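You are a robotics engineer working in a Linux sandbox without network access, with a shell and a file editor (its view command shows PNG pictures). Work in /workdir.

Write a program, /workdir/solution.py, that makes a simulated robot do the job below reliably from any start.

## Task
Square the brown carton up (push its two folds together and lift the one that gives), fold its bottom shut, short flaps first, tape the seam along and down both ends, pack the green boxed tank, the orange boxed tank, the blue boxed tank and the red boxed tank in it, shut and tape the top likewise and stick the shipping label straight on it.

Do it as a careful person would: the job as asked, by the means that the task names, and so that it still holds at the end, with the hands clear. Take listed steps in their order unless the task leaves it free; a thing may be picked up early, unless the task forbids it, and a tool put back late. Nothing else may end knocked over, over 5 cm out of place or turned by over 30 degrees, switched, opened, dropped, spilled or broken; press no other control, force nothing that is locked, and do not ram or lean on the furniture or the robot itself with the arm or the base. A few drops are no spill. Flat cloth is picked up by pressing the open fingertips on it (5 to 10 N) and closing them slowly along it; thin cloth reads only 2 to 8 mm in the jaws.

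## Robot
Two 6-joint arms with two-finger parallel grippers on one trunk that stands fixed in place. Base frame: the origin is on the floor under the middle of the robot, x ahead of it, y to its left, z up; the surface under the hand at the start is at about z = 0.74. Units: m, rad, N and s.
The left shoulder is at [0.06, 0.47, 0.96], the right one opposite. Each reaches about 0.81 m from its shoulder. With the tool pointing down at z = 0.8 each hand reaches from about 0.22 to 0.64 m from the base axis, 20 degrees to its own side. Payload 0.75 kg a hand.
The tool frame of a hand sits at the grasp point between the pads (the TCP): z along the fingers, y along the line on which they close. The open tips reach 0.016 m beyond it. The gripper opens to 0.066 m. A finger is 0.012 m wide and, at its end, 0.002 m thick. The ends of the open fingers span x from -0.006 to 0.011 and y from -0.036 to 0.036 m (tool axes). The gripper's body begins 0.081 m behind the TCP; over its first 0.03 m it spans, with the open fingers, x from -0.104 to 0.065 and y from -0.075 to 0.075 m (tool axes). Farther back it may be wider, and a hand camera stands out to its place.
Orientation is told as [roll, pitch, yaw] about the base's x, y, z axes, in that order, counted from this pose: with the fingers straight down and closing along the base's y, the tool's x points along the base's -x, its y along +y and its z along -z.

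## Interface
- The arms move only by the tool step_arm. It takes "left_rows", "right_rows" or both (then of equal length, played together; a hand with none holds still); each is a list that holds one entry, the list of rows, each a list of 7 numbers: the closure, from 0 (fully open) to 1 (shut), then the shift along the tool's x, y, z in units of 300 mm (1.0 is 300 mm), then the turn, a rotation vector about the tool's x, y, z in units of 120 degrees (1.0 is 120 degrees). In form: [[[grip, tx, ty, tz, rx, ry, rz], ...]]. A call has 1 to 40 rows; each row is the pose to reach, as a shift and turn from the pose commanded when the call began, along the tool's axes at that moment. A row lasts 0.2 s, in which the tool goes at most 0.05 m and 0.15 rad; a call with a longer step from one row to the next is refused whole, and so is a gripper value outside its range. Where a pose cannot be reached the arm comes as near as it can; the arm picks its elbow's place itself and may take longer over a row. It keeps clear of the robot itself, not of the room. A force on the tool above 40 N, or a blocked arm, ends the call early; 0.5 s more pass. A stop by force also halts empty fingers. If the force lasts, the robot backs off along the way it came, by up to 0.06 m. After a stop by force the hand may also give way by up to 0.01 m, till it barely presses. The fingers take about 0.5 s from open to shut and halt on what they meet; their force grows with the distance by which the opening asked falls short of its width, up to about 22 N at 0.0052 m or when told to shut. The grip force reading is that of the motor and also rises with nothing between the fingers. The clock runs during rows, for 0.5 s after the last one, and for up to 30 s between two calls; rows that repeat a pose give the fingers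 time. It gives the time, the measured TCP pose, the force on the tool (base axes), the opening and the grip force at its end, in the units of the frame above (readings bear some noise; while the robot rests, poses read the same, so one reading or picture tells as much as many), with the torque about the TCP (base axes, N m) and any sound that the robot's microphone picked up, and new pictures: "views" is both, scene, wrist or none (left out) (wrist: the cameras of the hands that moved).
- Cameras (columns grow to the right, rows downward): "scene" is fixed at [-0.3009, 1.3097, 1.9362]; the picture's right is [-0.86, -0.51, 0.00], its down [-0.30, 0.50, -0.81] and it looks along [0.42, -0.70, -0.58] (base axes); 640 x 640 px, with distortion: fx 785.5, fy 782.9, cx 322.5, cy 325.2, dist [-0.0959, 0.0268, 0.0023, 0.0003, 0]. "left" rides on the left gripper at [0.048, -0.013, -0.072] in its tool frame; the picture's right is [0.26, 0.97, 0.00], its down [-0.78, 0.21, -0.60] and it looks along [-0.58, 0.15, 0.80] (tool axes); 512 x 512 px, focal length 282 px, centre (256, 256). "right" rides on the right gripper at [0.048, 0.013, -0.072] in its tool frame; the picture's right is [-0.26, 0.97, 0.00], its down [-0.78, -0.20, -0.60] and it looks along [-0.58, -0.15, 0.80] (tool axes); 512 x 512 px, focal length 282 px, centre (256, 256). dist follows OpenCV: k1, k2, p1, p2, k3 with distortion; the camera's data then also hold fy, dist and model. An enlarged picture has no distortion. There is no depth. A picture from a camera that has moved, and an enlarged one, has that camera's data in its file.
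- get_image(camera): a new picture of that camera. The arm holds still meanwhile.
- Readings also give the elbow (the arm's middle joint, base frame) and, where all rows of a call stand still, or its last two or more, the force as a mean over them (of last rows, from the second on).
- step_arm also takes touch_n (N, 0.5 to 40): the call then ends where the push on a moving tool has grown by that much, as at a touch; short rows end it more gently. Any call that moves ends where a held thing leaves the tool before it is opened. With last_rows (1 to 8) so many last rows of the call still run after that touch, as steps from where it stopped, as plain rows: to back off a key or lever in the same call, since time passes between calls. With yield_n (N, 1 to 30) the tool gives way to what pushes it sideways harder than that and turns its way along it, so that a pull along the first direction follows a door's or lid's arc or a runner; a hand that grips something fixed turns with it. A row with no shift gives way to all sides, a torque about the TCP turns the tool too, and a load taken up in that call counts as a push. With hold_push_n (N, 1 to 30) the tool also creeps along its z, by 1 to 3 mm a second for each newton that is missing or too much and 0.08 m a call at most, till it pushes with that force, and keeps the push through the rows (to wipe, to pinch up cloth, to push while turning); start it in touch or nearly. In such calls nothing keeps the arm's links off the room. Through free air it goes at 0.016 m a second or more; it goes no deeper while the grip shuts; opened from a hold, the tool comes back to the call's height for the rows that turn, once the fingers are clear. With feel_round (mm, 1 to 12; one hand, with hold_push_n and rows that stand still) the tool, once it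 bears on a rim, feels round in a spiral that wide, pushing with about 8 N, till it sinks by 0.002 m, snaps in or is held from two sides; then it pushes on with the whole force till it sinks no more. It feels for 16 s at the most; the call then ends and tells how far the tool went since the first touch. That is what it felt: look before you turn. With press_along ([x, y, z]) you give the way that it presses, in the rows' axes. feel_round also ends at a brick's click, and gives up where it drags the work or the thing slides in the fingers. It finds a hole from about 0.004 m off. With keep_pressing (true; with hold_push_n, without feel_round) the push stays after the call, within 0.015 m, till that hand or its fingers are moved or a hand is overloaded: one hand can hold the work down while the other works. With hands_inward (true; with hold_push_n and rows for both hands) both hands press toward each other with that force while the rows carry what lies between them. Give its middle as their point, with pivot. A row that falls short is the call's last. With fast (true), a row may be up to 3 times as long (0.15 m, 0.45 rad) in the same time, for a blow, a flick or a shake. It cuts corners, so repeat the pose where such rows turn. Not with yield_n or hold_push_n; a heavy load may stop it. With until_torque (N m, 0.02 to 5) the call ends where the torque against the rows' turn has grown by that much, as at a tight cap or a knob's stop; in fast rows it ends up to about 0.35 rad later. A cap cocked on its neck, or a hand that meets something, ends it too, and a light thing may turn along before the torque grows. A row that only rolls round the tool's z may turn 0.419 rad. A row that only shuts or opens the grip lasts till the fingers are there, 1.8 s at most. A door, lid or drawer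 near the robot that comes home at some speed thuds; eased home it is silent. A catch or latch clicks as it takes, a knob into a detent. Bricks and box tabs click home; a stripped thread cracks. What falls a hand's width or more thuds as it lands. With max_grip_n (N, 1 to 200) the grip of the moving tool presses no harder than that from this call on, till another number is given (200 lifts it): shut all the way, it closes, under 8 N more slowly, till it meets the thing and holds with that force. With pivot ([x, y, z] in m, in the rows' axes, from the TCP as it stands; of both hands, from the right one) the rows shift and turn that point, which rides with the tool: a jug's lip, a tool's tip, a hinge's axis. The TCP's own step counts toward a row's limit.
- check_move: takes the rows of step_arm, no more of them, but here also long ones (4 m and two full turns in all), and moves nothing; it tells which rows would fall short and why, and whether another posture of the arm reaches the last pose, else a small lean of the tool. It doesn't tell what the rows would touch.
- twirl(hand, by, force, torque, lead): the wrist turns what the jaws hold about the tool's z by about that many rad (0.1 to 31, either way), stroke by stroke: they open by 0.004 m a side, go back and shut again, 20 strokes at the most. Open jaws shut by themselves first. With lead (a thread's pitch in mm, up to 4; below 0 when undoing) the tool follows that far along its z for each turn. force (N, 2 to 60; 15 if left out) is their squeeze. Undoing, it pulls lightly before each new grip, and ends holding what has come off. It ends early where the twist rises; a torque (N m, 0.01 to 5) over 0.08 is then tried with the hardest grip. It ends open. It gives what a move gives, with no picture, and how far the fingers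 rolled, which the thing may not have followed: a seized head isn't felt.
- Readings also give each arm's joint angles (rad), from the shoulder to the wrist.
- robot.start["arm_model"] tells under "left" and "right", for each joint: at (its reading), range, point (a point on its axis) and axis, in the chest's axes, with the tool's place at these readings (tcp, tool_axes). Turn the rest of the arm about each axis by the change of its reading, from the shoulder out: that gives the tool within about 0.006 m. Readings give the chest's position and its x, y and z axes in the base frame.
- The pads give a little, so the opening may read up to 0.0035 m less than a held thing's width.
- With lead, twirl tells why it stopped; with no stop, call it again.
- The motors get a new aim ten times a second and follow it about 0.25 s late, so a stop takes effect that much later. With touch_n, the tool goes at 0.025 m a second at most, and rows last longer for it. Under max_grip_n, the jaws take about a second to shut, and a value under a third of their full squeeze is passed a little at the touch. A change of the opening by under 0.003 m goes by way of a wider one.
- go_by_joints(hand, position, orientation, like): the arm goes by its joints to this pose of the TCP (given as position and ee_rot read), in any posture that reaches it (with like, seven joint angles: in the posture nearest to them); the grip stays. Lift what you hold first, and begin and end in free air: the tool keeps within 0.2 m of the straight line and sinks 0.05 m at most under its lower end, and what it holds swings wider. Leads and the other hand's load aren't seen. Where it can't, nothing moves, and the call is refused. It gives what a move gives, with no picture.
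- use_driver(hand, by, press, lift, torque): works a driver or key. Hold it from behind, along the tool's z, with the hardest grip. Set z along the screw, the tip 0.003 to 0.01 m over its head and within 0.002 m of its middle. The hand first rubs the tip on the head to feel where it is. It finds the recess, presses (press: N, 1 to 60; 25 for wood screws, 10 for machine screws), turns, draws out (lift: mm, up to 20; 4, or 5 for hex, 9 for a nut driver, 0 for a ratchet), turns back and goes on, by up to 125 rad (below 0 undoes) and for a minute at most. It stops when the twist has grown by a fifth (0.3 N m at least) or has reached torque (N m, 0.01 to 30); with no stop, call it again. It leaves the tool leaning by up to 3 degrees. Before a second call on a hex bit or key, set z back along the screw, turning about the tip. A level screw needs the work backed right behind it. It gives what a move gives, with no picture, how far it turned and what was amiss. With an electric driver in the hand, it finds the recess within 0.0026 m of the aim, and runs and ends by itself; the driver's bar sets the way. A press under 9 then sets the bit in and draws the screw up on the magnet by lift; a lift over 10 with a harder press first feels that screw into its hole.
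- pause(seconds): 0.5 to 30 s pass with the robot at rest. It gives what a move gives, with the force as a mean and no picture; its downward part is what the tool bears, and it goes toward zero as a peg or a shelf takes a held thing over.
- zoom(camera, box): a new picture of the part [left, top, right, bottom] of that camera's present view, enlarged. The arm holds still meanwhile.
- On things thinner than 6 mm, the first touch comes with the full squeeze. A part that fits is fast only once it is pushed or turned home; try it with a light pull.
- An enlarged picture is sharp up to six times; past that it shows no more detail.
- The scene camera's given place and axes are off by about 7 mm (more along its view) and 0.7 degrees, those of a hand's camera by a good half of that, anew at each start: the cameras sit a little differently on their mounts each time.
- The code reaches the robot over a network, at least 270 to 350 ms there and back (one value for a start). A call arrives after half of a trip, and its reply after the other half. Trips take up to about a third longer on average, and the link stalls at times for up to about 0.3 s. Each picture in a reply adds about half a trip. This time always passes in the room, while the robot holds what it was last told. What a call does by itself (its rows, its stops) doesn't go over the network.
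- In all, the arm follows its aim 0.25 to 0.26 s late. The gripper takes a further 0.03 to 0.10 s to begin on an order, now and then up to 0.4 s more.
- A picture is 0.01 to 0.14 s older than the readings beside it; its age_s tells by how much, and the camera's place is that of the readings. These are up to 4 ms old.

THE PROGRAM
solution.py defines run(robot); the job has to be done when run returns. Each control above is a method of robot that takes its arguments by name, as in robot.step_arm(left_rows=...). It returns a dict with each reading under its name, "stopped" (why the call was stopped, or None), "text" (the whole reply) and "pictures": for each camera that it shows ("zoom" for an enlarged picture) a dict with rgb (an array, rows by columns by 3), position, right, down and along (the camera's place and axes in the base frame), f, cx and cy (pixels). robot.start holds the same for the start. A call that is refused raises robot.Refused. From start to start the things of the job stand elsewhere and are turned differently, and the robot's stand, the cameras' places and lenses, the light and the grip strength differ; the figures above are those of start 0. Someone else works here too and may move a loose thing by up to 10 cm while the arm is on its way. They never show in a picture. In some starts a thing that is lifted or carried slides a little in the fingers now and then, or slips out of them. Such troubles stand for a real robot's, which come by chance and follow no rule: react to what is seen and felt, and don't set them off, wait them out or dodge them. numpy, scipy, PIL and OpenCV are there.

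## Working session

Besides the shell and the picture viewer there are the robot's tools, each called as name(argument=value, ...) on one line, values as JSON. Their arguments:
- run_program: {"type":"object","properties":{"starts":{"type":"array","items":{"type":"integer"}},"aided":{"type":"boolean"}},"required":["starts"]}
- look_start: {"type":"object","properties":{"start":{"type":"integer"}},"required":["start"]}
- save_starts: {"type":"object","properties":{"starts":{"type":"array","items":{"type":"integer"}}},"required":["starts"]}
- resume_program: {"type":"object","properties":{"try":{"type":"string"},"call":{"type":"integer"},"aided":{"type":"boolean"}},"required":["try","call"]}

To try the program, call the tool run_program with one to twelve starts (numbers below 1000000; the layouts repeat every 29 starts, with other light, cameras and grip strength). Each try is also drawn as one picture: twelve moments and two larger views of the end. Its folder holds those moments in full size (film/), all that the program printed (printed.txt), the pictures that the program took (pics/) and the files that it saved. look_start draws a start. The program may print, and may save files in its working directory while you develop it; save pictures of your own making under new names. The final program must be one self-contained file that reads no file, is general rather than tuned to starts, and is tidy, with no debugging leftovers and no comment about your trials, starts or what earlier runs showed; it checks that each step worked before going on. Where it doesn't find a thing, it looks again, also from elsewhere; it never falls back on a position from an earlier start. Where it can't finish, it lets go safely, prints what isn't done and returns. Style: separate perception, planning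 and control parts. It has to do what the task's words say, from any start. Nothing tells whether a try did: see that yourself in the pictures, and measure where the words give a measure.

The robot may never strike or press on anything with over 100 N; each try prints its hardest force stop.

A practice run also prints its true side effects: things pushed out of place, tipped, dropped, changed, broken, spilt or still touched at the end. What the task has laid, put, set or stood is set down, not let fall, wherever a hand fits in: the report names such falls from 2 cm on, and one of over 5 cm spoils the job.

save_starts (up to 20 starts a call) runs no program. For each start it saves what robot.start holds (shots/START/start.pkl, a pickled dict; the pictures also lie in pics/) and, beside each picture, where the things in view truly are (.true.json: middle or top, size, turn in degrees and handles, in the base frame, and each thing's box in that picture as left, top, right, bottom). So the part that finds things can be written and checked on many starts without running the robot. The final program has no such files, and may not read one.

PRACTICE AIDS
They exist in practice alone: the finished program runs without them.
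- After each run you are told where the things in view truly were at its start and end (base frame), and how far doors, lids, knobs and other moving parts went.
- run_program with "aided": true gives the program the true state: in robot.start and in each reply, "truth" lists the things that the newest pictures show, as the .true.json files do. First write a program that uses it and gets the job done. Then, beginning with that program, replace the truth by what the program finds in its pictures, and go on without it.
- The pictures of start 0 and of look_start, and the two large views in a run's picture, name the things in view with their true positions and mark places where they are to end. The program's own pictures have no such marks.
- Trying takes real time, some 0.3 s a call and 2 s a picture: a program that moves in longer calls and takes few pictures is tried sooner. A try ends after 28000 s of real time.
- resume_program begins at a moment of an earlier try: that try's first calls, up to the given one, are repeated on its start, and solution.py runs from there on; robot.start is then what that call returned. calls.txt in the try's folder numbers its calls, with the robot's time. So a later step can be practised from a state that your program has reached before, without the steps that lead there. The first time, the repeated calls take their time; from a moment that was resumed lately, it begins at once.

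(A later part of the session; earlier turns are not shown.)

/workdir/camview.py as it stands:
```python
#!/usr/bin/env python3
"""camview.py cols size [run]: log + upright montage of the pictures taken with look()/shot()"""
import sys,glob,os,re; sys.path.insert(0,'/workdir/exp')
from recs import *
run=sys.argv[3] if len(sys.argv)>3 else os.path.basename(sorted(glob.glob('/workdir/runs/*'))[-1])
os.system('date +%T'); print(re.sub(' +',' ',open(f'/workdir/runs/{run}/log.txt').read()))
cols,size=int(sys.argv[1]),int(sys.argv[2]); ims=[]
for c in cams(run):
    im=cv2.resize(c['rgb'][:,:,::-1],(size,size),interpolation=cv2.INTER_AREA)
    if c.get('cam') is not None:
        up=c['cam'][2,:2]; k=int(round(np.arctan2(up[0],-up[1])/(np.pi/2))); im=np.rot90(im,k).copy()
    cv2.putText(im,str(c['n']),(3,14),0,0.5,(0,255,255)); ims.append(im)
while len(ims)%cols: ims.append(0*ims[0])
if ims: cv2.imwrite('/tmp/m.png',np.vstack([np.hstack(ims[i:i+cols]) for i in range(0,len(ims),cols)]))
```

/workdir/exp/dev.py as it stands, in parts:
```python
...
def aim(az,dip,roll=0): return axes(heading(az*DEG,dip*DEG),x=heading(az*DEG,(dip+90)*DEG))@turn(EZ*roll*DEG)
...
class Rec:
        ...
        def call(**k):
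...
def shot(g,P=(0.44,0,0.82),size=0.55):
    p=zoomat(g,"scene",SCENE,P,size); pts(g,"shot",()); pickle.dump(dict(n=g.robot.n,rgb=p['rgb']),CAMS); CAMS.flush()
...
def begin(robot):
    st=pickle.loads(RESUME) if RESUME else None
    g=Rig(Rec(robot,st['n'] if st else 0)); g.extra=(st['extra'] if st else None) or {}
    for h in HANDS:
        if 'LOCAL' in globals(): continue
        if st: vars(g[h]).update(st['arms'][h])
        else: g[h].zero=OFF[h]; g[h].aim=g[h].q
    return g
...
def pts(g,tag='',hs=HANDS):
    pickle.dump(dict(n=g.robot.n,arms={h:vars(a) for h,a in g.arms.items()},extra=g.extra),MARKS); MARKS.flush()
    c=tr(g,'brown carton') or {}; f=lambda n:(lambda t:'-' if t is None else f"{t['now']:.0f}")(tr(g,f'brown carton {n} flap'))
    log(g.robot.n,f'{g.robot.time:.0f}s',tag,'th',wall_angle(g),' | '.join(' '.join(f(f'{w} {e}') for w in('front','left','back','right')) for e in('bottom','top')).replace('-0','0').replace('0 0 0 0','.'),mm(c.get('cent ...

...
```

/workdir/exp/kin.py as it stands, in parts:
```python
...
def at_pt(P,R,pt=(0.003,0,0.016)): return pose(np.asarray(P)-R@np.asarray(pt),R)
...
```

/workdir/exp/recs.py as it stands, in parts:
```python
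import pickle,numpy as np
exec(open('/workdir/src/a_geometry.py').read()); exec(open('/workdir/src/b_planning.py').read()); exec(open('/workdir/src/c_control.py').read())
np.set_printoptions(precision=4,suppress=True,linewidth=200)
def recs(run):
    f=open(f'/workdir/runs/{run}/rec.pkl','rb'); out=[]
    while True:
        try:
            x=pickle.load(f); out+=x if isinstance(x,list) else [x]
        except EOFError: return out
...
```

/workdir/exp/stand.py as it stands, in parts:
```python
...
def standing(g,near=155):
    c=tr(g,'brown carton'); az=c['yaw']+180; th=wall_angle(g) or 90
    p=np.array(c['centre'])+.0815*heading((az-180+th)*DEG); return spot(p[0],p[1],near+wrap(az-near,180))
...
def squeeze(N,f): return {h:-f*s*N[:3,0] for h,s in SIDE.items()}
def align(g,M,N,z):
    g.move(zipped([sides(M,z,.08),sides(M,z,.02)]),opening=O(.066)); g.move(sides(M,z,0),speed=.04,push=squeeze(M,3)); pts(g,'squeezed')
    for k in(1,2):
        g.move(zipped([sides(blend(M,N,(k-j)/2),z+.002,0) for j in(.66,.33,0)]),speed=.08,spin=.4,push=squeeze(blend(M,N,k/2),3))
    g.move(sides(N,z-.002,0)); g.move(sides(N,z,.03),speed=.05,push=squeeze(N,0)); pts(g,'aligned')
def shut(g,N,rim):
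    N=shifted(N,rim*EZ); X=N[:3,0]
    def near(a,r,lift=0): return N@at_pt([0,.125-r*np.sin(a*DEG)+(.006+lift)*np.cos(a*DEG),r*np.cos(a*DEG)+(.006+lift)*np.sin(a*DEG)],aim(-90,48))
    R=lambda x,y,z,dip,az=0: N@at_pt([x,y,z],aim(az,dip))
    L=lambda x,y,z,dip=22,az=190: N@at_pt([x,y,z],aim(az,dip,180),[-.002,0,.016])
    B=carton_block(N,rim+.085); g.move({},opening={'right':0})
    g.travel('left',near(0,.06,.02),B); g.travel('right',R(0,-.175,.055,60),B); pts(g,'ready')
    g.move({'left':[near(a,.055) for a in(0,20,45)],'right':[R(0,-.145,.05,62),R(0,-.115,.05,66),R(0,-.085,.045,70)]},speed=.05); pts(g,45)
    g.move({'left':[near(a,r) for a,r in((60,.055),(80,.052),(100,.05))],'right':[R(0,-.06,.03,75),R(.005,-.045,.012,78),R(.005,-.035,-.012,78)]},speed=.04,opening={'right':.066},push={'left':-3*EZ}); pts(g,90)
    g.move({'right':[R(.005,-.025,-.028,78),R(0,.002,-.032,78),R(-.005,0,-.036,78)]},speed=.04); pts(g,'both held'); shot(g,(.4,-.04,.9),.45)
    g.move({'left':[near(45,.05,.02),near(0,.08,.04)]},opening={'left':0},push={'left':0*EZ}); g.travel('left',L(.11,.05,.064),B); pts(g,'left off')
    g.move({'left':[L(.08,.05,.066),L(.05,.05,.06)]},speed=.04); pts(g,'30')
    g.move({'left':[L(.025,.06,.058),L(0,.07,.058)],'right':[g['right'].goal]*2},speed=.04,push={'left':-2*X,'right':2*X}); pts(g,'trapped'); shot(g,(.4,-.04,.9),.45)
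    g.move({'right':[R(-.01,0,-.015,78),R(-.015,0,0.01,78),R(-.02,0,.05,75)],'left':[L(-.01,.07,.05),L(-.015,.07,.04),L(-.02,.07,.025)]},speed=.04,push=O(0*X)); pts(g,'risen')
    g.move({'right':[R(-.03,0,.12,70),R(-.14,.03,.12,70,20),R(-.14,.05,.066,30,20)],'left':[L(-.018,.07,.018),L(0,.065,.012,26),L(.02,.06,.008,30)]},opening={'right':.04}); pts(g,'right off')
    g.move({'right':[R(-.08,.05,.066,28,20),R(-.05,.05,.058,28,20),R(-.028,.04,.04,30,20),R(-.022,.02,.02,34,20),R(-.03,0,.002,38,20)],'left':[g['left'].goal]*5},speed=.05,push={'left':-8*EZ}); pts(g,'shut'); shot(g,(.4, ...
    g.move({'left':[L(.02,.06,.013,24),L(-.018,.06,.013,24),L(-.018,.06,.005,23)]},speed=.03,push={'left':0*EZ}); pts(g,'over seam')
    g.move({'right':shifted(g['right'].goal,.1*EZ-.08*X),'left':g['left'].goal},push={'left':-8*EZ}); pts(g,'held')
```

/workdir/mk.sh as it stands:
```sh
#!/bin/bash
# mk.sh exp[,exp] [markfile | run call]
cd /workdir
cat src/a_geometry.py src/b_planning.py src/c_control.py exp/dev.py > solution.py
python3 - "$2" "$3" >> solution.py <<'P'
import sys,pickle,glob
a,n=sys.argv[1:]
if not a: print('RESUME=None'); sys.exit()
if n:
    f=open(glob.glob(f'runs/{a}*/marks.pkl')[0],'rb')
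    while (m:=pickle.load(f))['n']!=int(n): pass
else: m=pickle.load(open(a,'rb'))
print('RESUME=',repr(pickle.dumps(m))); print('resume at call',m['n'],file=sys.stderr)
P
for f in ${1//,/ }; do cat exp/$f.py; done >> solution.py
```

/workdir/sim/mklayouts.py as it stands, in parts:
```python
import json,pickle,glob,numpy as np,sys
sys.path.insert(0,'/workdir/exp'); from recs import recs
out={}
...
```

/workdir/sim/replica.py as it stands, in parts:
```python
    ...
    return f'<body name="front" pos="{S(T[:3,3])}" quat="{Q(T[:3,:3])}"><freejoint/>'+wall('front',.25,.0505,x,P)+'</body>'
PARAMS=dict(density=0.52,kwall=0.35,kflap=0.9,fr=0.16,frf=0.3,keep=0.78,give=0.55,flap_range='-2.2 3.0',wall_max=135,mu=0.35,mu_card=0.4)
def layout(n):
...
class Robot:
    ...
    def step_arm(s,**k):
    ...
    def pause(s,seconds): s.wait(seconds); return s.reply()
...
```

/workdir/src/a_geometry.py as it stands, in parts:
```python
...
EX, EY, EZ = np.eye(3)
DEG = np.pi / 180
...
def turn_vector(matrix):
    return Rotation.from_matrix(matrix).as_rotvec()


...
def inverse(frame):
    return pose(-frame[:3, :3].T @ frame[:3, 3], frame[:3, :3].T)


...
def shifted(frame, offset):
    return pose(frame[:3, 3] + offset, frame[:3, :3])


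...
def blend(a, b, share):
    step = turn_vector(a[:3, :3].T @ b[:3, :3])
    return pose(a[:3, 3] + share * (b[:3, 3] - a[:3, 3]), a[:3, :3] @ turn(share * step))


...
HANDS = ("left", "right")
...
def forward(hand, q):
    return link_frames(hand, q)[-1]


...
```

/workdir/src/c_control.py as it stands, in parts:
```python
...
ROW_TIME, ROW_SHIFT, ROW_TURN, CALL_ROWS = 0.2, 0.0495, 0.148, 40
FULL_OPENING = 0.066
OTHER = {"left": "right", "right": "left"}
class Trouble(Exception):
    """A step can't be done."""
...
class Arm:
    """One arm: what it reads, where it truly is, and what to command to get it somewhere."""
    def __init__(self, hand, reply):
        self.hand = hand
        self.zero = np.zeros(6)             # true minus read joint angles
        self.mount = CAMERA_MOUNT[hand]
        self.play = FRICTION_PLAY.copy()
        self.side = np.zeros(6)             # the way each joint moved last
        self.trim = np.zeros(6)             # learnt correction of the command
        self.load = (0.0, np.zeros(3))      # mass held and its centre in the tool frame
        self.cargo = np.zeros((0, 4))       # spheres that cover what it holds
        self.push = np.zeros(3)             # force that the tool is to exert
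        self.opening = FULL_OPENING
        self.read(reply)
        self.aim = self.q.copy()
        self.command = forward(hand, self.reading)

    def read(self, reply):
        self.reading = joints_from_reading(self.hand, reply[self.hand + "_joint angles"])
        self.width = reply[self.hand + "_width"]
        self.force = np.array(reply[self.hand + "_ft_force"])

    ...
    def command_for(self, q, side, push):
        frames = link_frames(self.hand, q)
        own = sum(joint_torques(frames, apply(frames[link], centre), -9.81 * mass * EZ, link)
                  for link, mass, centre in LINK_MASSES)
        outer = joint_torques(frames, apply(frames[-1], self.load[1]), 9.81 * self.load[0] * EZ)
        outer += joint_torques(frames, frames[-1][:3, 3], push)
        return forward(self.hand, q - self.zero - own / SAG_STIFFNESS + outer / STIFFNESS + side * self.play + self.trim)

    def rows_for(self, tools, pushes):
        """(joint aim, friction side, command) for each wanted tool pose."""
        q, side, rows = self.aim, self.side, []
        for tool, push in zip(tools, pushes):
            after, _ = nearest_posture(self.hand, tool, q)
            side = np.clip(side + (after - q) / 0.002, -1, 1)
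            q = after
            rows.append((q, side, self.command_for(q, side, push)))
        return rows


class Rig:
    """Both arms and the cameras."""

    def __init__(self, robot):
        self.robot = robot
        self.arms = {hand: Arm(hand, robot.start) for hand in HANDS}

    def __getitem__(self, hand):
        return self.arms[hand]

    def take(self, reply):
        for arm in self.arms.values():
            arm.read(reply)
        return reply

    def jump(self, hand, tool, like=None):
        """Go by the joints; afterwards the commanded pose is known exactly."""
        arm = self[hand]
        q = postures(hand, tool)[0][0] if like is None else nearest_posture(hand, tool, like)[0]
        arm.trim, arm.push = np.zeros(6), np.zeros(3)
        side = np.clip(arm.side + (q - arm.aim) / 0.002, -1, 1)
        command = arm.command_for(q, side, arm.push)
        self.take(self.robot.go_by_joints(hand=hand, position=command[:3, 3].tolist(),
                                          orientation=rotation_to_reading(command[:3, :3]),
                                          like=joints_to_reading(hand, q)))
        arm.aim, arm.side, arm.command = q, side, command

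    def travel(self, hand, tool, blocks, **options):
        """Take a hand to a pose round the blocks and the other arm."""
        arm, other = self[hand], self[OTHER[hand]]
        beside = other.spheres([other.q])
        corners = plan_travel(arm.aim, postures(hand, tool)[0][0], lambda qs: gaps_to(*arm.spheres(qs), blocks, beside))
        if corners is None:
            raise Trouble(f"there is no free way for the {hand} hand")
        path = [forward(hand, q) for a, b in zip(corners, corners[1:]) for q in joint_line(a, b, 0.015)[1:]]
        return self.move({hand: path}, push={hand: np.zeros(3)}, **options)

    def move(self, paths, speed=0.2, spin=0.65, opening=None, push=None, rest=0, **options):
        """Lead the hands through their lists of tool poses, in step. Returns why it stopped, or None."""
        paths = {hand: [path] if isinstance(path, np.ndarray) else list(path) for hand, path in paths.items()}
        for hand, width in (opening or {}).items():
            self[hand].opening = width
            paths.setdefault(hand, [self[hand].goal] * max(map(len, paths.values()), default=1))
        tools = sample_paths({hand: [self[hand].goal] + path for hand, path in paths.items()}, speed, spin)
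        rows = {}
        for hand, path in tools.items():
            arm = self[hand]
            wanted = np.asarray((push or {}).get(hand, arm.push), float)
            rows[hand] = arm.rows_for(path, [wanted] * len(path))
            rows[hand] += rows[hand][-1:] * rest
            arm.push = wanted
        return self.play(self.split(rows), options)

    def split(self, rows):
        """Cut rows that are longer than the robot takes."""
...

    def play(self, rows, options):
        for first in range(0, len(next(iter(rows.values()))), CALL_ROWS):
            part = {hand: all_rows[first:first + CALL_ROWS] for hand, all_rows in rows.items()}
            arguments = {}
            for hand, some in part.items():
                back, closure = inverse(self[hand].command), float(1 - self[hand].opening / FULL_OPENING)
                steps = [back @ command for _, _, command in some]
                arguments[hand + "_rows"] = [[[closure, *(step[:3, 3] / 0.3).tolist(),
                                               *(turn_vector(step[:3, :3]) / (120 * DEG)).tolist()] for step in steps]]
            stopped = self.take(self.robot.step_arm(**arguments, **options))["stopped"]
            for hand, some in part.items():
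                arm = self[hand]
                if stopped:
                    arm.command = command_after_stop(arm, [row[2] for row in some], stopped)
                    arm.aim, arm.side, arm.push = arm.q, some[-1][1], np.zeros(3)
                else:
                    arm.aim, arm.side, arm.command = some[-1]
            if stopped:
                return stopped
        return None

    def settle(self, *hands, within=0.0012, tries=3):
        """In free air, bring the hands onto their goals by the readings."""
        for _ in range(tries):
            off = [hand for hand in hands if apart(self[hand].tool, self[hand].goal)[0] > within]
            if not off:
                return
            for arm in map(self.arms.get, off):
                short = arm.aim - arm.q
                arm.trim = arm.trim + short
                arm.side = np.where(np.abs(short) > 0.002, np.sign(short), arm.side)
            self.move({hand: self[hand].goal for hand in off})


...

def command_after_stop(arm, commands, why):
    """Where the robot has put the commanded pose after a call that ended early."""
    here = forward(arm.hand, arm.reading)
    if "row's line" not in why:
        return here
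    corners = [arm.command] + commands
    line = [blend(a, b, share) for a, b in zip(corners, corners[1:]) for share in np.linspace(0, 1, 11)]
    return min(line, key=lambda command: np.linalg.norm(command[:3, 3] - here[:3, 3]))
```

```bash
cd /workdir && python3 - <<'E'
import sys; sys.path.insert(0,'/workdir/exp')
from recs import *
for r in recs('034_start0'):
    if r['n'] in(24,28): print(r['stopped'],'||',r['text'][:330].replace('\n',' / '),'...',[k for k in r if not k.startswith(('left','right'))])
p='/workdir/src/c_control.py'; s=open(p).read()
a=s.index("    def play(self"); b=s.index("    def settle(")
s=s[:a]+'''    def play(self, rows, options):
        """Send rows, call by call. A slip of what is held is noted, and the rows go on."""
        while any(rows.values()):
            rows = self.split(rows)
            part = {hand: all_rows[:CALL_ROWS] for hand, all_rows in rows.items()}
            arguments = {hand + "_rows": [self[hand].encode(some)] for hand, some in part.items()}
            reply = self.take(self.robot.step_arm(**arguments, **options))
            stopped, done = reply["stopped"], CALL_ROWS
            for hand, some in part.items():
                if stopped or "out of reach" in reply["text"]:
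                    self[hand].cut_short(some, stopped or "")
                else:
                    self[hand].aim, self[hand].side, self[hand].command = some[-1]
            if "out of reach" in reply["text"]:
                raise Trouble("a hand can't reach where it has to go")
            if stopped and "left the tool" in stopped:
                self.slips += 1
                done = int(re.search(r"row (\\d+)|$", stopped).group(1) or CALL_ROWS)
            elif stopped and "touch_n" in options:
                return stopped
            elif stopped:
                raise Trouble(stopped)
            rows = {hand: all_rows[done:] or all_rows[-1:] * bool(stopped) for hand, all_rows in rows.items()}
        return None

'''+s[b:]
s=s.replace("return self.play(self.split(rows), options)","return self.play(rows, options)")
s=s.replace("        self.arms = {hand: Arm(hand, robot.start) for hand in HANDS}\n","        self.arms = {hand: Arm(hand, robot.start) for hand in HANDS}\n        self.slips = 0\n")
a=s.index("def command_after_stop"); s=s[:a].rstrip()+'\n'
s=s.replace('''        return rows


class Rig:''','''        return rows

    def encode(self, rows):
        back, closure = inverse(self.command), float(1 - self.opening / FULL_OPENING)
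        steps = [back @ command for _, _, command in rows]
        return [[closure, *(step[:3, 3] / 0.3).tolist(), *(turn_vector(step[:3, :3]) / (120 * DEG)).tolist()]
                for step in steps]

    def cut_short(self, rows, why):
        """Take over the commanded pose that the robot has set after a call that ended early."""
        corners = [self.command] + [command for _, _, command in rows]
        self.command = here = forward(self.hand, self.reading)
        if "row's line" in why:
            line = [blend(a, b, share) for a, b in zip(corners, corners[1:]) for share in np.linspace(0, 1, 11)]
            self.command = min(line, key=lambda command: np.linalg.norm(command[:3, 3] - here[:3, 3]))
        self.aim = self.q


class Rig:''')
open(p,'w').write(s)
E
sed -i '1s/^/import re\n\n/' src/a_geometry.py
./mk.sh stand,s2 runs/029_start0/mark_rest.pkl && ./loc.py 0 'at=(.449,.075,-91,0,23)' q=1 | cut -c1-300
```

```text
stopped in row 9 (right hand): the held thing left the tool; the commanded pose is now the measured one || time: 47.6 / left_position: [0.4334, 0.1444, 0.9539] / left_ee_rot: [-1.211, 0.501, 0.183] / left_ft_force: [-3.5, 1.7, 0.0] / left_wrist_torque: [0.1, 0.02, 0.02] / left_width: 0.0406 / left_grasp_force: 0.2 / left_joint angles: [0.349, 0.398, 0.0, 1.894, 1.555, 1.105, -0.133] / left_elbow: [0.2209, 0.412, 1.214] / right_position: [0.4193, -0.15 ... ['stopped', 'text', 'time', 'chest position', 'chest axes', 'stopped in row 9 (right hand)', 'truth', 'n', 'call', 'args', 'wall', 'pics']
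None || time: 58.0 / left_position: [0.3802, 0.0616, 0.8789] / left_ee_rot: [-0.038, 1.227, 2.067] / left_ft_force: [2.0, -1.3, -2.1] / left_wrist_torque: [-0.13, 0.05, -0.1] / left_width: 0.0659 / left_grasp_force: 0.0 / left_joint angles: [0.834, 0.443, 0.0, 2.171, 2.854, 0.717, 0.138] / left_elbow: [0.1829, 0.3348, 1.2048] / right_position: [0.5554, - ... ['stopped', 'text', 'time', 'chest position', 'chest axes', 'truth', 'n', 'call', 'args', 'wall', 'pics']
52 83s shot th 88.3 90 90 19 90 | 16 0 7 1 [453 69 867] 167 89
CONTACTS left.finger0~table@6.0-8.0 carton.back-bottom~right.cam@56.5-64.4 left.finger0~right.rail@67.4-69.0 carton.front~left.bracket@79.3-82.6
MOVED carton 126
sim 83s wall 14sresume at call 15
```

resume_program(try="029_start0", call=15, aided=true)

```text
start 0: the program ran to its end; ended at 121 s after 39 calls; force stops 0; side effects: none; picture: runs/035_start0/film.png
truly, at the start (base frame, m): brown carton middle [0.44, 0.07, 0.742], turned -90.0 degrees; boxed tank middle [0.35, 0.275, 0.761], turned 3.0 degrees; brown carton inside top [0.395, 0.07, 0.823], turned -90.0 degrees; boxed tank middle [0.32, 0.394, 0.761], turned 75.0 degrees; boxed tank middle [0.482, 0.33, 0.761], turned 173.0 degrees; boxed tank middle [0.459, 0.461, 0.761], turned 29.0 degrees; shipping label middle [0.555, -0.45, 0.815], turned -90.0 degrees; brown carton back bottom flap middle [0.349, -0.09, 0.751], turned to 0.0 degrees (shut 90.0, open 0.0); brown carton front bottom flap middle [0.349, 0.07, 0.742], turned to 0.0 degrees (shut 90.0, open 0.0); brown carton left bottom flap middle [0.353, 0.115, 0.748], turned to 0.0 degrees (shut 90.0, open 0.0); brown carton back wall middle [0.44, -0.09, 0.751], turned to 178.0 degrees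 (shut 90.0, open 0.0); brown carton left wall middle [0.44, 0.115, 0.748], turned to 2.0 degrees (shut 90.0, open 0.0); brown carton back top flap middle [0.531, -0.09, 0.751], turned to 0.0 degrees (shut 90.0, open 0.0); brown carton front top flap middle [0.531, 0.07, 0.742], turned to 0.0 degrees (shut 90.0, open 0.0); brown carton left top flap middle [0.527, 0.115, 0.748], turned to 0.0 degrees (shut 90.0, open 0.0); spray mask middle [0.375, 0.62, 0.754], turned -89.0 degrees
truly, at the end (base frame, m): brown carton middle [0.384, -0.038, 0.871], turned -146.0 degrees; boxed tank middle [0.35, 0.275, 0.761], turned 3.0 degrees; brown carton inside top [0.429, -0.106, 0.916], turned -146.0 degrees; boxed tank middle [0.32, 0.394, 0.761], turned 75.0 degrees; boxed tank middle [0.482, 0.33, 0.761], turned 173.0 degrees; boxed tank middle [0.459, 0.461, 0.761], turned 29.0 degrees; brown carton front bottom flap middle [0.385, -0.041, 0.963], turned to 4.0 degrees (shut 90.0, open 0.0); brown carton right bottom flap middle [0.35, -0.159, 0.943], turned to 53.3 degrees (shut 90.0, open 0.0); brown carton back bottom flap middle [0.474, -0.176, 0.963], turned to -1.2 degrees (shut 90.0, open 0.0); brown carton front top flap middle [0.383, -0.038, 0.78], turned to -0.4 degrees (shut 90.0, open 0.0); brown carton left bottom flap middle [0.505, -0.056, 0.939], turned to 59.7 degrees (shut 90.0, open 0.0); brown carton right wall middle [0.323, -0.177, 0.871], turned to 89.4 degrees (shut 90.0, open 0.0); brown carton left wall middle [0.534, -0.037, 0.871], turned to 89.4 degrees (shut 90.0, open 0.0); brown carton back wall middle [0.473, -0.175, 0.871], turned to 90.6 degrees (shut 90.0, open 0.0); brown carton right top flap middle [0.323, -0.177, 0.784], turned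 to -0.0 degrees (shut 90.0, open 0.0); brown carton left top flap middle [0.534, -0.037, 0.784], turned to 0.0 degrees (shut 90.0, open 0.0)
truly, parts that move: brown carton back bottom flap turns from 90 (shut) to 0 (open) degrees: 0 at the start, -1.5 to 0 on the way, -1.2 at the end; brown carton front bottom flap turns from 90 (shut) to 0 (open) degrees: 0 at the start, -1.5 to 21.8 on the way, 4 at the end; brown carton left bottom flap turns from 90 (shut) to 0 (open) degrees: 0 at the start, 0 to 89.9 on the way, 59.7 at the end; brown carton back wall turns from 90 (shut) to 0 (open) degrees: 178 at the start, 45.7 to 178 on the way, 90.6 at the end; brown carton left wall turns from 90 (shut) to 0 (open) degrees: 2 at the start, 2 to 134.3 on the way, 89.4 at the end; brown carton back top flap turns from 90 (shut) to 0 (open) degrees: 0 at the start, 0 to 1.5 on the way, 1.4 at the end; brown carton front top flap turns from 90 (shut) to 0 (open) degrees: 0 at the start, -1.6 to 0.8 on the way, -0.4 at the end; brown carton left top flap turns from 90 (shut) to 0 (open) degrees: 0 at the start, 0 to 0 on the way, 0 at the end
```

```bash
cd /workdir && ./camview.py 4 360 | tail -n +6
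```

```text
 STOP 23 stopped in row 2 (right hand): the held thing left the tool; the commanded pose is now the measured one
24 47s 76 th 82.6 - 0 0 0 | - 0 0 0 [454 39 800] -91.0 27 l[458 148 878] F[ 2 2 -3] r[ 450 -149 871] F[ 0 -2 -3]
 STOP 25 stopped in row 2 (right hand): the held thing left the tool; the commanded pose is now the measured one
26 52s rolled th 115.4 - 0 0 0 | - 0 0 0 [313 15 885] -129.0 92 l[412 117 879] F[-5 5 1] r[ 384 -122 881] F[-2 -4 2]
27 54s turned th 120.8 . | - 0 0 0 [330 36 871] -168.0 90 l[467 61 878] F[-6 6 1] r[ 315 -108 877] F[ 2 2 -4]
28 56s over th 134.3 . | 0 0 - 0 [327 30 871] -175.0 90 l[464 40 881] F[-5 5 2] r[320 -88 878] F[-4 -4 3]
29 58s released th 91.9 - 0 0 0 | - 0 0 0 [350 48 871] -155.0 90 l[484 126 879] F[-7 2 2] r[ 303 -173 874] F[ 2 2 -4]
31 62s squeezed th 93.0 . | -2 - 1 - [357 43 871] -155.0 90 l[356 51 880] F[-9 14 7] r[ 433 -107 883] F[ 8 -7 -1]
35 69s aligned th 87.5 . | 0 - 0 - [433 35 871] 156.0 90 l[443 61 880] F[ 6 -4 -3] r[ 345 -140 878] F[ 2 2 -4]
[ 0.3966 -0.0379]
38 84s ready th 87.5 . | - 0 - 0 [433 35 871] 156.0 90 l[261 22 981] F[ 1 -2 2] r[ 558 -108 986] F[-8 -6 -2]
39 87s 45 th 86.3 0 28 0 32 | - 0 - 0 [433 27 871] 158.0 90 l[305 -7 969] F[-6 7 2] r[492 -86 972] F[8 1 0]
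40 90s 90 th 87.6 -2 83 -2 86 | - 0 - 0 [431 35 871] 158.0 90 l[331 -11 927] F[0 0 8] r[445 -52 925] F[5 0 6]
41 92s both held th 87.7 -2 90 -2 92 | 1 - 1 - [429 34 871] 158.0 90 l[330 -10 921] F[ 0 -2 4] r[397 -37 895] F[5 8 2]
42 92s shot th 87.7 -2 90 -2 92 | 1 - 1 - [429 34 871] 158.0 90
44 100s left off th 87.7 -1 89 -1 92 | 1 - 1 - [429 33 871] 158.0 90 l[396 81 994] F[1 0 2] r[397 -38 896] F[3 5 2]
45 102s 30 th 87.6 14 88 -1 91 | 0 - 2 - [431 29 871] 158.0 90 l[381 33 994] F[-4 9 3] r[400 -41 897] F[2 2 3]
46 104s trapped th 92.1 22 88 -1 88 | 0 - 1 - [393 20 871] -178.0 90 l[344 -5 990] F[6 4 0] r[400 -42 896] F[ 0 -3 3]
47 104s shot th 92.1 22 88 -1 88 | 0 - 1 - [393 20 871] -178.0 90
48 108s risen th 89.4 4 60 -1 53 | 0 - - 0 [380 -6 871] -152.0 90 l[327 -30 956] F[2 0 2] r[392 -57 975] F[ 0 0 -3]
49 111s right off th 89.4 4 60 -1 53 | 0 - - 0 [380 -6 871] -152.0 90 l[352 1 937] F[ 0 0 -3] r[ 294 -144 988] F[-1 1 2]
50 115s shut th 89.4 4 60 -1 81 | 0 - - 0 [390 -22 871] -150.0 90 l[353 2 934] F[0 0 1] r[386 -60 932] F[-4 -2 2]
51 115s shot th 89.4 4 60 -1 82 | 0 - - 0 [390 -23 871] -150.0 90
52 118s over seam th 89.4 4 60 -1 82 | 0 - - 0 [390 -23 871] -150.0 90 l[338 -33 936] F[ 0 -1 1] r[386 -60 932] F[-4 -2 2]
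53 120s held th 89.4 4 60 -1 53 | 0 - - 0 [384 -38 871] -146.0 90 l[337 -30 918] F[1 0 2] r[ 354 -139 1029] F[4 3 0]
54 120s shot th 89.4 4 60 -1 53 | 0 - - 0 [384 -38 871] -146.0 90
```

```bash
cd /workdir && python3 - <<'E'
p='/workdir/src/c_control.py'; s=open(p).read()
s=s.replace('''        self.command = here = forward(self.hand, self.reading)
        if "row's line" in why:''','''        self.command = here = forward(self.hand, self.reading)
        if "left the tool" in why:
            self.command = self.command_for(self.q, np.zeros(6), self.push / 2)
        elif "row's line" in why:''')
s=s.replace("        self.aim = self.q\n\n\nclass Rig","        self.aim, self.unsure = self.q, True\n\n\nclass Rig")
s=s.replace("        self.command = forward(hand, self.reading)\n","        self.command = forward(hand, self.reading)\n        self.unsure = True                  # the commanded pose is only an estimate\n")
s=s.replace("arm.aim, arm.side, arm.command = q, side, command\n","arm.aim, arm.side, arm.command, arm.unsure = q, side, command, False\n")
s=s.replace('''    def travel(self''','''    def sync(self, *hands):
        """In free air, make sure of the commanded poses."""
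        for arm in map(self.arms.get, hands):
            if arm.unsure:
                self.jump(arm.hand, arm.goal, like=arm.aim)

    def travel(self''')
s=s.replace("        arm, other = self[hand], self[OTHER[hand]]\n","        self.sync(hand)\n        arm, other = self[hand], self[OTHER[hand]]\n")
open(p,'w').write(s)
p='/workdir/sim/replica.py'; s=open(p).read()
s=s.replace("kflap=0.9,fr=0.16,frf=0.3","kflap=1.5,fr=0.16,frf=0.55").replace("[.58]*8","[.42]*8")
open(p,'w').write(s)
p='/workdir/exp/stand.py'; s=open(p).read()
s=s.replace("def align(g,M,N,z):\n","def align(g,M,N,z):\n    g.sync(*HANDS)\n")
s=s[:s.index("    g.move({'left':[near(45,.05,.02)")]+'''    g.move({'left':[near(45,.05,.02),near(0,.08,.04)]},opening={'left':0},push={'left':0*EZ}); g.travel('left',L(.11,.05,.1,10),B); pts(g,'left off')
    g.move({'left':[L(.072,.05,.092,6),L(.058,.05,.081,6),L(.04,.05,.074,7)]},speed=.04); pts(g,'20')
    g.move({'left':[L(.02,.05,.066,8),L(.008,.05,.06,10)]},speed=.04); pts(g,'trapped'); shot(g,(.4,-.04,.9),.45)
    g.move({'right':[R(-.008,0,-.015,78),R(-.015,0,0.01,78),R(-.025,0,.06,75),R(-.04,0,.12,70)]},speed=.06); pts(g,'risen')
    g.move({'right':[R(-.08,0,.12,70,10),R(-.14,.03,.12,70,20),R(-.14,.04,.1,50,20),R(-.14,.04,.066,30,20)],'left':[L(-.005,.05,.04,15),L(-.008,.05,.02,22),L(0,.05,.01,26),L(.02,.05,.006,30)]},opening={'right':.04}); pts(g,'right off')
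    g.move({'right':[R(-.08,.04,.07,28,20),R(-.05,.04,.062,28,20),R(-.028,.04,.04,30,20),R(-.022,.02,.02,34,20),R(-.03,-.01,.002,38,20)],'left':[g['left'].goal]*5},speed=.05,push={'left':-12*EZ}); pts(g,'shut'); shot(g,(.4,-.04,.9),.45)
    g.move({'left':[L(.02,.05,.012,24),L(-.018,.05,.012,24),L(-.018,.05,.005,23)],'right':[g['right'].goal]*3},speed=.03,push={'left':-3*EZ,'right':-10*EZ}); pts(g,'over seam')
    g.move({'right':shifted(g['right'].goal,.1*EZ-.08*X),'left':g['left'].goal},push={'left':-12*EZ,'right':0*EZ}); pts(g,'held')
'''
open(p,'w').write(s)
E
./mk.sh stand,s2 runs/029_start0/mark_rest.pkl && ./loc.py 0 'at=(.449,.075,-91,0,23)' q=15 | grep -v shot | cut -c1-300
```

```text
37 52s 45 th 86.2 0 30 0 35 | . [428 28 870] 157 90 l[303 -7 963] F[-3 2 2] r[486 -89 964] F[ 4 -1 2]
38 55s 90 th 87.6 -3 83 -5 85 | 1 0 0 0 [422 34 870] 157 90 l[323 -13 927] F[-2 2 10] r[450 -62 924] F[ 1 -5 16]
39 57s both held th 87.8 -3 95 -5 95 | 4 0 -2 0 [422 37 870] 157 90 l[325 -11 918] F[0 0 4] r[389 -35 893] F[0 2 6]
42 64s left off th 87.8 -3 95 -5 95 | 4 0 -2 0 [422 36 870] 157 90 l[ 395 80 1023] F[0 0 0] r[389 -37 892] F[-1 2 5]
43 66s 20 th 87.8 12 95 -5 95 | 4 0 -2 0 [423 36 870] 157 90 l[ 367 18 1010] F[0 2 6] r[389 -38 892] F[-1 1 6]
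44 68s trapped th 87.8 37 95 -5 95 | 4 0 -2 0 [423 36 870] 157 90 l[355 -11 995] F[0 2 6] r[388 -38 892] F[-1 1 6]
46 72s risen th 88.0 37 89 -8 84 | 4 0 -1 0 [422 33 870] 157 90 l[354 -13 995] F[0 1 5] r[ 376 -77 1037] F[0 0 0]
47 75s right off th 87.8 72 90 -8 88 | 18 0 -1 0 [431 57 866] 156 89 l[350 -12 945] F[ 0 -3 8] r[ 298 -152 984] F[0 0 0]
48 79s shut th 88.1 85 90 21 89 | 18 0 -1 0 [439 91 866] 162 89 l[359 0 927] F[0 0 6] r[390 -73 921] F[0 0 0]
50 82s over seam th 88.1 78 90 20 89 | 18 0 -1 0 [437 80 866] 167 89 l[360 -27 941] F[-1 10 14] r[402 -86 907] F[-1 -6 2]
51 84s held th 88.1 90 90 20 90 | 18 0 2 1 [434 75 866] 167 89 l[356 -30 922] F[ 2 2 12] r[ 356 -145 1019] F[0 0 0]
CONTACTS left.finger0~table@6.0-7.9 carton.back-bottom~right.cam@69.1-69.7 carton.front~left.bracket@80.4-83.8
MOVED carton 126
sim 84s wall 9sresume at call 15
```

```bash
cd /workdir && python3 - <<'E'
p='/workdir/exp/stand.py'; s=open(p).read()
s=s.replace("[L(.02,.05,.066,8),L(.008,.05,.06,10)]},speed=.04)","[L(.02,.05,.069,8),L(.006,.05,.063,10)]},speed=.04,push={'left':-4*EZ})")
s=s.replace("[L(-.005,.05,.04,15),L(-.008,.05,.02,22),L(0,.05,.01,26),L(.02,.05,.006,30)]","[L(0,.05,.045,14),L(.008,.05,.03,18),L(.016,.05,.017,22),L(.018,.05,.004,26)]")
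open(p,'w').write(s)
E
./mk.sh stand,s2 runs/029_start0/mark_rest.pkl && ./loc.py 0 'at=(.449,.075,-91,0,23)' q=9 | grep -v shot | cut -c1-300
cat > exp/s3.py <<'E'
def run(robot):
    g=begin(robot)
    for h in HANDS: g[h].unsure=True
    N=standing(g); g.extra['N']=N; g.sync(*HANDS)
    shut(g,N,.918); shot(g,(.4,-.04,.9))
E
./mk.sh stand,s3 035 35
```

```text
44 68s trapped th 87.8 40 95 -5 95 | 4 0 -2 0 [422 36 870] 157 90 l[354 -14 992] F[1 0 7] r[388 -38 892] F[-1 1 6]
46 72s risen th 88.1 40 89 -9 85 | 4 0 -2 0 [422 35 870] 157 90 l[353 -15 992] F[0 1 7] r[ 376 -77 1037] F[0 0 0]
47 75s right off th 87.8 81 90 -9 89 | 18 0 -2 0 [431 57 866] 157 89 l[349 -12 936] F[ 0 -3 8] r[ 298 -152 984] F[0 0 0]
48 79s shut th 87.9 90 90 69 90 | 18 0 -2 0 [432 59 866] 157 89 l[350 -11 923] F[ 0 -1 9] r[375 -57 941] F[-5 -1 12]
50 82s over seam th 88.0 90 90 72 90 | 18 2 -2 0 [435 51 866] 161 89 l[361 -23 925] F[1 9 3] r[387 -67 939] F[-6 -7 25]
51 84s held th 88.1 90 90 36 90 | 18 2 0 0 [434 49 866] 161 89 l[358 -28 924] F[ 3 2 13] r[ 356 -145 1019] F[0 0 0]
CONTACTS left.finger0~table@6.0-7.9 carton.back-bottom~right.cam@69.1-69.6
MOVED carton 129
sim 84s wall 9sresume at call 15
resume at call 35
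```

resume_program(try="035_start0", call=35, aided=true)

```text
start 0: the program crashed; ended at 114 s after 16 calls; force stops 1, the hardest at 46 N; side effects: order carton back bottom is still touched; order carton front bottom is still touched; picture: runs/036_start0/film.png
truly, at the start (base frame, m): brown carton middle [0.44, 0.07, 0.742], turned -90.0 degrees; boxed tank middle [0.35, 0.275, 0.761], turned 3.0 degrees; brown carton inside top [0.395, 0.07, 0.823], turned -90.0 degrees; boxed tank middle [0.32, 0.394, 0.761], turned 75.0 degrees; boxed tank middle [0.482, 0.33, 0.761], turned 173.0 degrees; boxed tank middle [0.459, 0.461, 0.761], turned 29.0 degrees; shipping label middle [0.555, -0.45, 0.815], turned -90.0 degrees; brown carton back bottom flap middle [0.349, -0.09, 0.751], turned to 0.0 degrees (shut 90.0, open 0.0); brown carton front bottom flap middle [0.349, 0.07, 0.742], turned to 0.0 degrees (shut 90.0, open 0.0); brown carton left bottom flap middle [0.353, 0.115, 0.748], turned to 0.0 degrees (shut 90.0, open 0.0); brown carton back wall middle [0.44, -0.09, 0.751], turned to 178.0 degrees (shut 90.0, open 0.0); brown carton left wall middle [0.44, 0.115, 0.748], turned to 2.0 degrees (shut 90.0, open 0.0); brown carton back top flap middle [0.531, -0.09, 0.751], turned to 0.0 degrees (shut 90.0, open 0.0); brown carton front top flap middle [0.531, 0.07, 0.742], turned to 0.0 degrees (shut 90.0, open 0.0); brown carton left top flap middle [0.527, 0.115, 0.748], turned to 0.0 degrees (shut 90.0, open 0.0); spray mask middle [0.375, 0.62, 0.754], turned -89.0 degrees
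truly, at the end (base frame, m): brown carton middle [0.403, -0.006, 0.872], turned 157.0 degrees; boxed tank middle [0.35, 0.275, 0.761], turned 3.0 degrees; boxed tank middle [0.32, 0.394, 0.761], turned 75.0 degrees; boxed tank middle [0.482, 0.33, 0.761], turned 173.0 degrees; boxed tank middle [0.459, 0.461, 0.761], turned 29.0 degrees; shipping label middle [0.555, -0.45, 0.815], turned -90.0 degrees; brown carton front bottom flap middle [0.401, -0.012, 0.963], turned to 5.8 degrees (shut 90.0, open 0.0); brown carton back bottom flap middle [0.335, -0.157, 0.96], turned to -0.5 degrees (shut 90.0, open 0.0); brown carton right bottom flap middle [0.282, -0.047, 0.94], turned to 55.2 degrees (shut 90.0, open 0.0); brown carton back wall middle [0.336, -0.155, 0.868], turned to 92.0 degrees (shut 90.0, open 0.0); brown carton left bottom flap middle [0.449, -0.113, 0.921], turned to 84.3 degrees (shut 90.0, open 0.0); brown carton right wall middle [0.252, -0.032, 0.87], turned to 88.0 degrees (shut 90.0, open 0.0); brown carton left wall middle [0.487, -0.129, 0.87], turned to 88.0 degrees (shut 90.0, open 0.0); brown carton front top flap middle [0.404, -0.004, 0.78], turned to -0.9 degrees (shut 90.0, open 0.0); brown carton right top flap middle [0.253, -0.03, 0.783], turned to -0.0 degrees (shut 90.0, open 0.0); brown carton left top flap middle [0.487, -0.127, 0.783], turned to 1.0 degrees (shut 90.0, open 0.0)
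truly, parts that move: brown carton back bottom flap turns from 90 (shut) to 0 (open) degrees: 0 at the start, -1.8 to 0 on the way, -0.5 at the end; brown carton front bottom flap turns from 90 (shut) to 0 (open) degrees: 0 at the start, -1.4 to 8.1 on the way, 5.8 at the end; brown carton left bottom flap turns from 90 (shut) to 0 (open) degrees: 0 at the start, 0 to 116.7 on the way, 84.3 at the end; brown carton back wall turns from 90 (shut) to 0 (open) degrees: 178 at the start, 45.7 to 178 on the way, 92 at the end; brown carton left wall turns from 90 (shut) to 0 (open) degrees: 2 at the start, 2 to 134.3 on the way, 88 at the end; brown carton back top flap turns from 90 (shut) to 0 (open) degrees: 0 at the start, 0 to 17.4 on the way, 16.2 at the end; brown carton front top flap turns from 90 (shut) to 0 (open) degrees: 0 at the start, -7.9 to 1 on the way, -0.9 at the end; brown carton left top flap turns from 90 (shut) to 0 (open) degrees: 0 at the start, 0 to 1 on the way, 1 at the end
Traceback (most recent call last):
  File "solution.py", line 683, in run
    shut(g,N,.918); shot(g,(.4,-.04,.9))
    ~~~~^^^^^^^^^^
  File "solution.py", line 675, in shut
    g.move({'right':[R(-.08,0,.12,70,10),R(-.14,.03,.12,70,20),R(-.14,.04,.1,50,20),R(-.14,.04,.066,30,20)],'left':[L(0,.05,.045,14),L(.008,.05,.03,18),L(.016,.05,.017,22),L(.018,.05,.004,26)]},opening={'right':.04}); pts(g,'right off')
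    ~~~~~~^^^^^^^^^^^^^^^^^^^^^^^^^^^^^^^^^^^^^^^^^^^^^^^^^^^^^^^^^^^^^^^^^^^^^^^^^^^^^^^^^^^^^^^^^^^^^^^^^^^^^^^^^^^^^^^^^^^^^^^^^^^^^^^^^^^^^^^^^^^^^^^^^^^^^^^^^^^^^^^^^^^^^^^^^^^^^^^^^^^^^^^^^^^^^^^^^^^^^^^^^^^^^^
  File "solution.py", line 428, in move
    return self.play(rows, options)
           ~~~~~~~~~^^^^^^^^^^^^^^^
  File "solution.py", line 464, in play
    raise Trouble(stopped)
<run_path>.Trouble: stopped in row 9 (left hand): the force on the tool passed its limit at 46 N (the readings are from after the stop); the commanded pose is now the measured one
```

```bash
cd /workdir && ./camview.py 4 360 | grep -v shot
```

```text
01:21:15
40 86s ready th 87.5 . | - 0 - 0 [433 35 871] 156.0 90 l[259 22 976] F[ 0 -1 1] r[ 556 -109 975] F[-8 -5 -3]
41 89s 45 th 86.9 0 28 0 35 | - 0 - 0 [433 29 871] 157.0 90 l[303 -6 961] F[-6 8 1] r[492 -90 963] F[10 0 1]
42 92s 90 th 87.6 -1 98 -2 99 | - 0 - 0 [420 39 871] 158.0 90 l[328 -8 914] F[ 1 -1 5] r[447 -57 917] F[7 0 7]
43 94s both held th 87.6 -1 117 -2 99 | 1 - 0 - [412 42 871] 158.0 90 l[328 -6 912] F[ 0 -1 5] r[397 -42 887] F[5 7 2]
46 102s left off th 87.9 -1 116 -2 55 | 1 - 0 - [411 42 871] 158.0 90 l[ 393 82 1022] F[-5 2 0] r[396 -42 886] F[3 4 2]
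47 105s 20 th 87.3 8 116 -2 55 | -3 - 4 - [411 33 871] 158.0 90 l[ 374 22 1010] F[-3 6 8] r[395 -43 886] F[3 4 1]
48 107s trapped th 87.2 8 115 -1 55 | -8 - 17 - [403 4 871] 158.0 91 l[ 365 -10 1008] F[-4 8 16] r[395 -43 886] F[2 4 0]
50 111s risen th 87.3 8 115 -1 55 | -8 - - 0 [402 3 871] 158.0 91 l[ 365 -10 1009] F[-3 7 16] r[ 380 -74 1036] F[ 0 1 -2]
 STOP 51 stopped in row 9 (left hand): the force on the tool passed its limit at 46 N (the readings are from after the 
```

View /tmp/m.png

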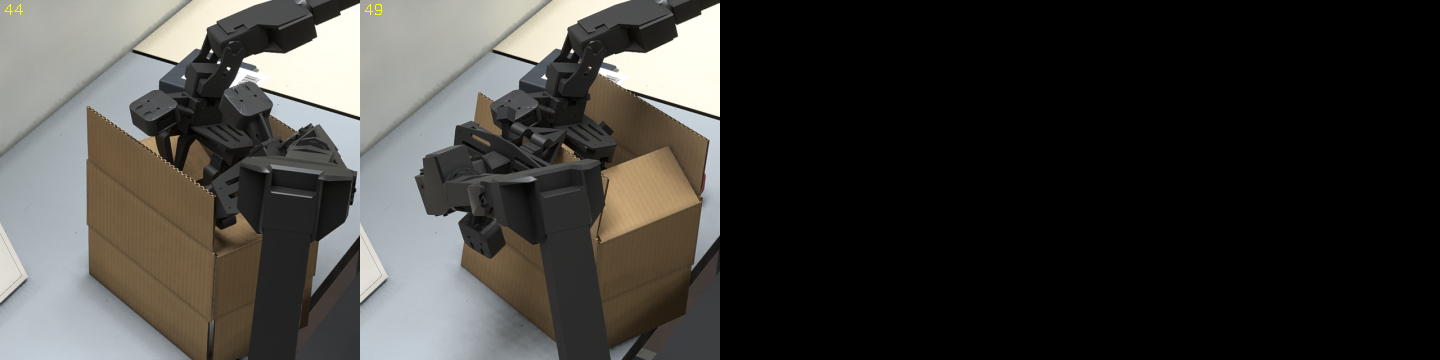

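```bash
cd /workdir && cat > exp/s3.py <<'E'
def run(robot):
    g=begin(robot); N=shifted(standing(g),.918*EZ)
    R=lambda a,r=.062,dip=78: N@at_pt([.005,-.125+r*np.sin(a*DEG)-.004*np.cos(a*DEG),r*np.cos(a*DEG)+.004*np.sin(a*DEG)],aim(0,dip))
    def wait(t): g.take(g.robot.pause(seconds=t)); pts(g,f'wait {t}',('right',))
    g.move({'right':[shifted(g['right'].goal,.1*EZ)]}); g.move({'right':R(30,.085)},opening={'right':0}); pts(g,'off',()); wait(10)
    for a,t in((132,10),(132,30),(160,3)):
        g.move({'right':[R(b) for b in np.linspace(50,a,6)]},speed=.06); wait(t)
        g.move({'right':[R(b) for b in np.linspace(a,40,6)]},speed=.1); pts(g,'off',()); wait(5); wait(20)
E
./mk.sh stand,s3 036 46
```

```text
resume at call 46
```

resume_program(try="036_start0", call=46, aided=true)

```text
start 0: the program ran to its end; ended at 256 s after 18 calls; force stops 0; side effects: none; picture: runs/037_start0/film.png
truly, at the start (base frame, m): brown carton middle [0.44, 0.07, 0.742], turned -90.0 degrees; boxed tank middle [0.35, 0.275, 0.761], turned 3.0 degrees; brown carton inside top [0.395, 0.07, 0.823], turned -90.0 degrees; boxed tank middle [0.32, 0.394, 0.761], turned 75.0 degrees; boxed tank middle [0.482, 0.33, 0.761], turned 173.0 degrees; boxed tank middle [0.459, 0.461, 0.761], turned 29.0 degrees; shipping label middle [0.555, -0.45, 0.815], turned -90.0 degrees; brown carton back bottom flap middle [0.349, -0.09, 0.751], turned to 0.0 degrees (shut 90.0, open 0.0); brown carton front bottom flap middle [0.349, 0.07, 0.742], turned to 0.0 degrees (shut 90.0, open 0.0); brown carton left bottom flap middle [0.353, 0.115, 0.748], turned to 0.0 degrees (shut 90.0, open 0.0); brown carton back wall middle [0.44, -0.09, 0.751], turned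 to 178.0 degrees (shut 90.0, open 0.0); brown carton left wall middle [0.44, 0.115, 0.748], turned to 2.0 degrees (shut 90.0, open 0.0); brown carton back top flap middle [0.531, -0.09, 0.751], turned to 0.0 degrees (shut 90.0, open 0.0); brown carton front top flap middle [0.531, 0.07, 0.742], turned to 0.0 degrees (shut 90.0, open 0.0); brown carton left top flap middle [0.527, 0.115, 0.748], turned to 0.0 degrees (shut 90.0, open 0.0); spray mask middle [0.375, 0.62, 0.754], turned -89.0 degrees
truly, at the end (base frame, m): brown carton middle [0.432, 0.036, 0.871], turned 159.0 degrees; boxed tank middle [0.35, 0.275, 0.761], turned 3.0 degrees; brown carton inside top [0.403, -0.04, 0.916], turned 159.0 degrees; boxed tank middle [0.32, 0.394, 0.761], turned 75.0 degrees; boxed tank middle [0.482, 0.33, 0.761], turned 173.0 degrees; boxed tank middle [0.459, 0.461, 0.761], turned 29.0 degrees; shipping label middle [0.555, -0.45, 0.815], turned -90.0 degrees; brown carton left bottom flap middle [0.482, -0.068, 0.925], turned to 80.3 degrees (shut 90.0, open 0.0); brown carton front bottom flap middle [0.432, 0.037, 0.963], turned to -0.7 degrees (shut 90.0, open 0.0); brown carton back bottom flap middle [0.368, -0.115, 0.963], turned to -1.3 degrees (shut 90.0, open 0.0); brown carton left wall middle [0.519, -0.084, 0.871], turned to 87.6 degrees (shut 90.0, open 0.0); brown carton back wall middle [0.368, -0.114, 0.871], turned to 92.4 degrees (shut 90.0, open 0.0); brown carton right bottom flap middle [0.312, -0.007, 0.942], turned to 54.9 degrees (shut 90.0, open 0.0); brown carton right wall middle [0.282, 0.006, 0.871], turned to 87.6 degrees (shut 90.0, open 0.0); brown carton front top flap middle [0.432, 0.036, 0.78], turned to 0.5 degrees (shut 90.0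, open 0.0); brown carton right top flap middle [0.282, 0.006, 0.784], turned to -0.0 degrees (shut 90.0, open 0.0)
truly, parts that move: brown carton back bottom flap turns from 90 (shut) to 0 (open) degrees: 0 at the start, -1.8 to 0 on the way, -1.3 at the end; brown carton front bottom flap turns from 90 (shut) to 0 (open) degrees: 0 at the start, -1.4 to 0.1 on the way, -0.7 at the end; brown carton left bottom flap turns from 90 (shut) to 0 (open) degrees: 0 at the start, 0 to 133.6 on the way, 80.3 at the end; brown carton back wall turns from 90 (shut) to 0 (open) degrees: 178 at the start, 92.1 to 178 on the way, 92.4 at the end; brown carton left wall turns from 90 (shut) to 0 (open) degrees: 2 at the start, 2 to 87.9 on the way, 87.6 at the end; brown carton back top flap turns from 90 (shut) to 0 (open) degrees: 0 at the start, 0 to 1 on the way, 1 at the end; brown carton front top flap turns from 90 (shut) to 0 (open) degrees: 0 at the start, 0 to 2.1 on the way, 0.5 at the end; brown carton left top flap turns from 90 (shut) to 0 (open) degrees: 0 at the start, 0 to 0 on the way, 0 at the end
```

```bash
cd /workdir && ./camview.py 4 360 | grep -v shot
```

```text
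01:28:30
48 105s off th 87.6 -1 69 -1 55 | 1 - 1 - [417 38 871] 158.0 90
49 116s wait 10 th 87.6 -1 69 -1 55 | 1 - 1 - [417 38 871] 158.0 90 r[461 -62 996] F[-5 -4 -1]
51 130s wait 10 th 87.3 -1 126 -1 55 | 1 - 1 - [417 38 871] 158.0 90 r[449 -57 882] F[-1 1 5]
52 131s off th 87.6 -1 76 -1 55 | 1 - 1 - [418 38 871] 158.0 90
53 137s wait 5 th 87.6 -1 76 -1 55 | 1 - 1 - [418 38 871] 158.0 90 r[462 -60 970] F[-6 -6 -2]
54 158s wait 20 th 87.6 -1 76 -1 55 | 1 - 1 - [418 38 871] 158.0 90 r[463 -60 969] F[-2 -2 0]
56 192s wait 30 th 87.3 -1 127 -1 55 | 1 - 1 - [418 40 871] 158.0 90 r[449 -56 878] F[0 0 2]
57 193s off th 87.6 -1 77 -1 55 | 1 - 1 - [419 39 871] 158.0 90
58 199s wait 5 th 87.6 -1 77 -1 55 | 1 - 1 - [419 39 871] 158.0 90 r[463 -60 969] F[-4 -4 -1]
59 220s wait 20 th 87.6 -1 77 -1 55 | 1 - 1 - [419 39 871] 158.0 90 r[464 -60 969] F[-2 -1 0]
61 227s wait 3 th 86.8 -1 134 -1 55 | 1 - 0 0 [433 38 871] 160.0 90 r[470 -57 870] F[-7 -4 4]
62 229s off th 87.6 -1 80 -1 55 | 0 - 1 - [432 36 871] 159.0 90
63 235s wait 5 th 87.6 -1 80 -1 55 | 0 - 1 - [432 36 871] 159.0 90 r[463 -60 969] F[-4 -4 -2]
64 256s wait 20 th 87.6 -1 80 -1 55 | 0 - 1 - [432 36 871] 159.0 90 r[464 -60 969] F[-1 -2 0]
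```

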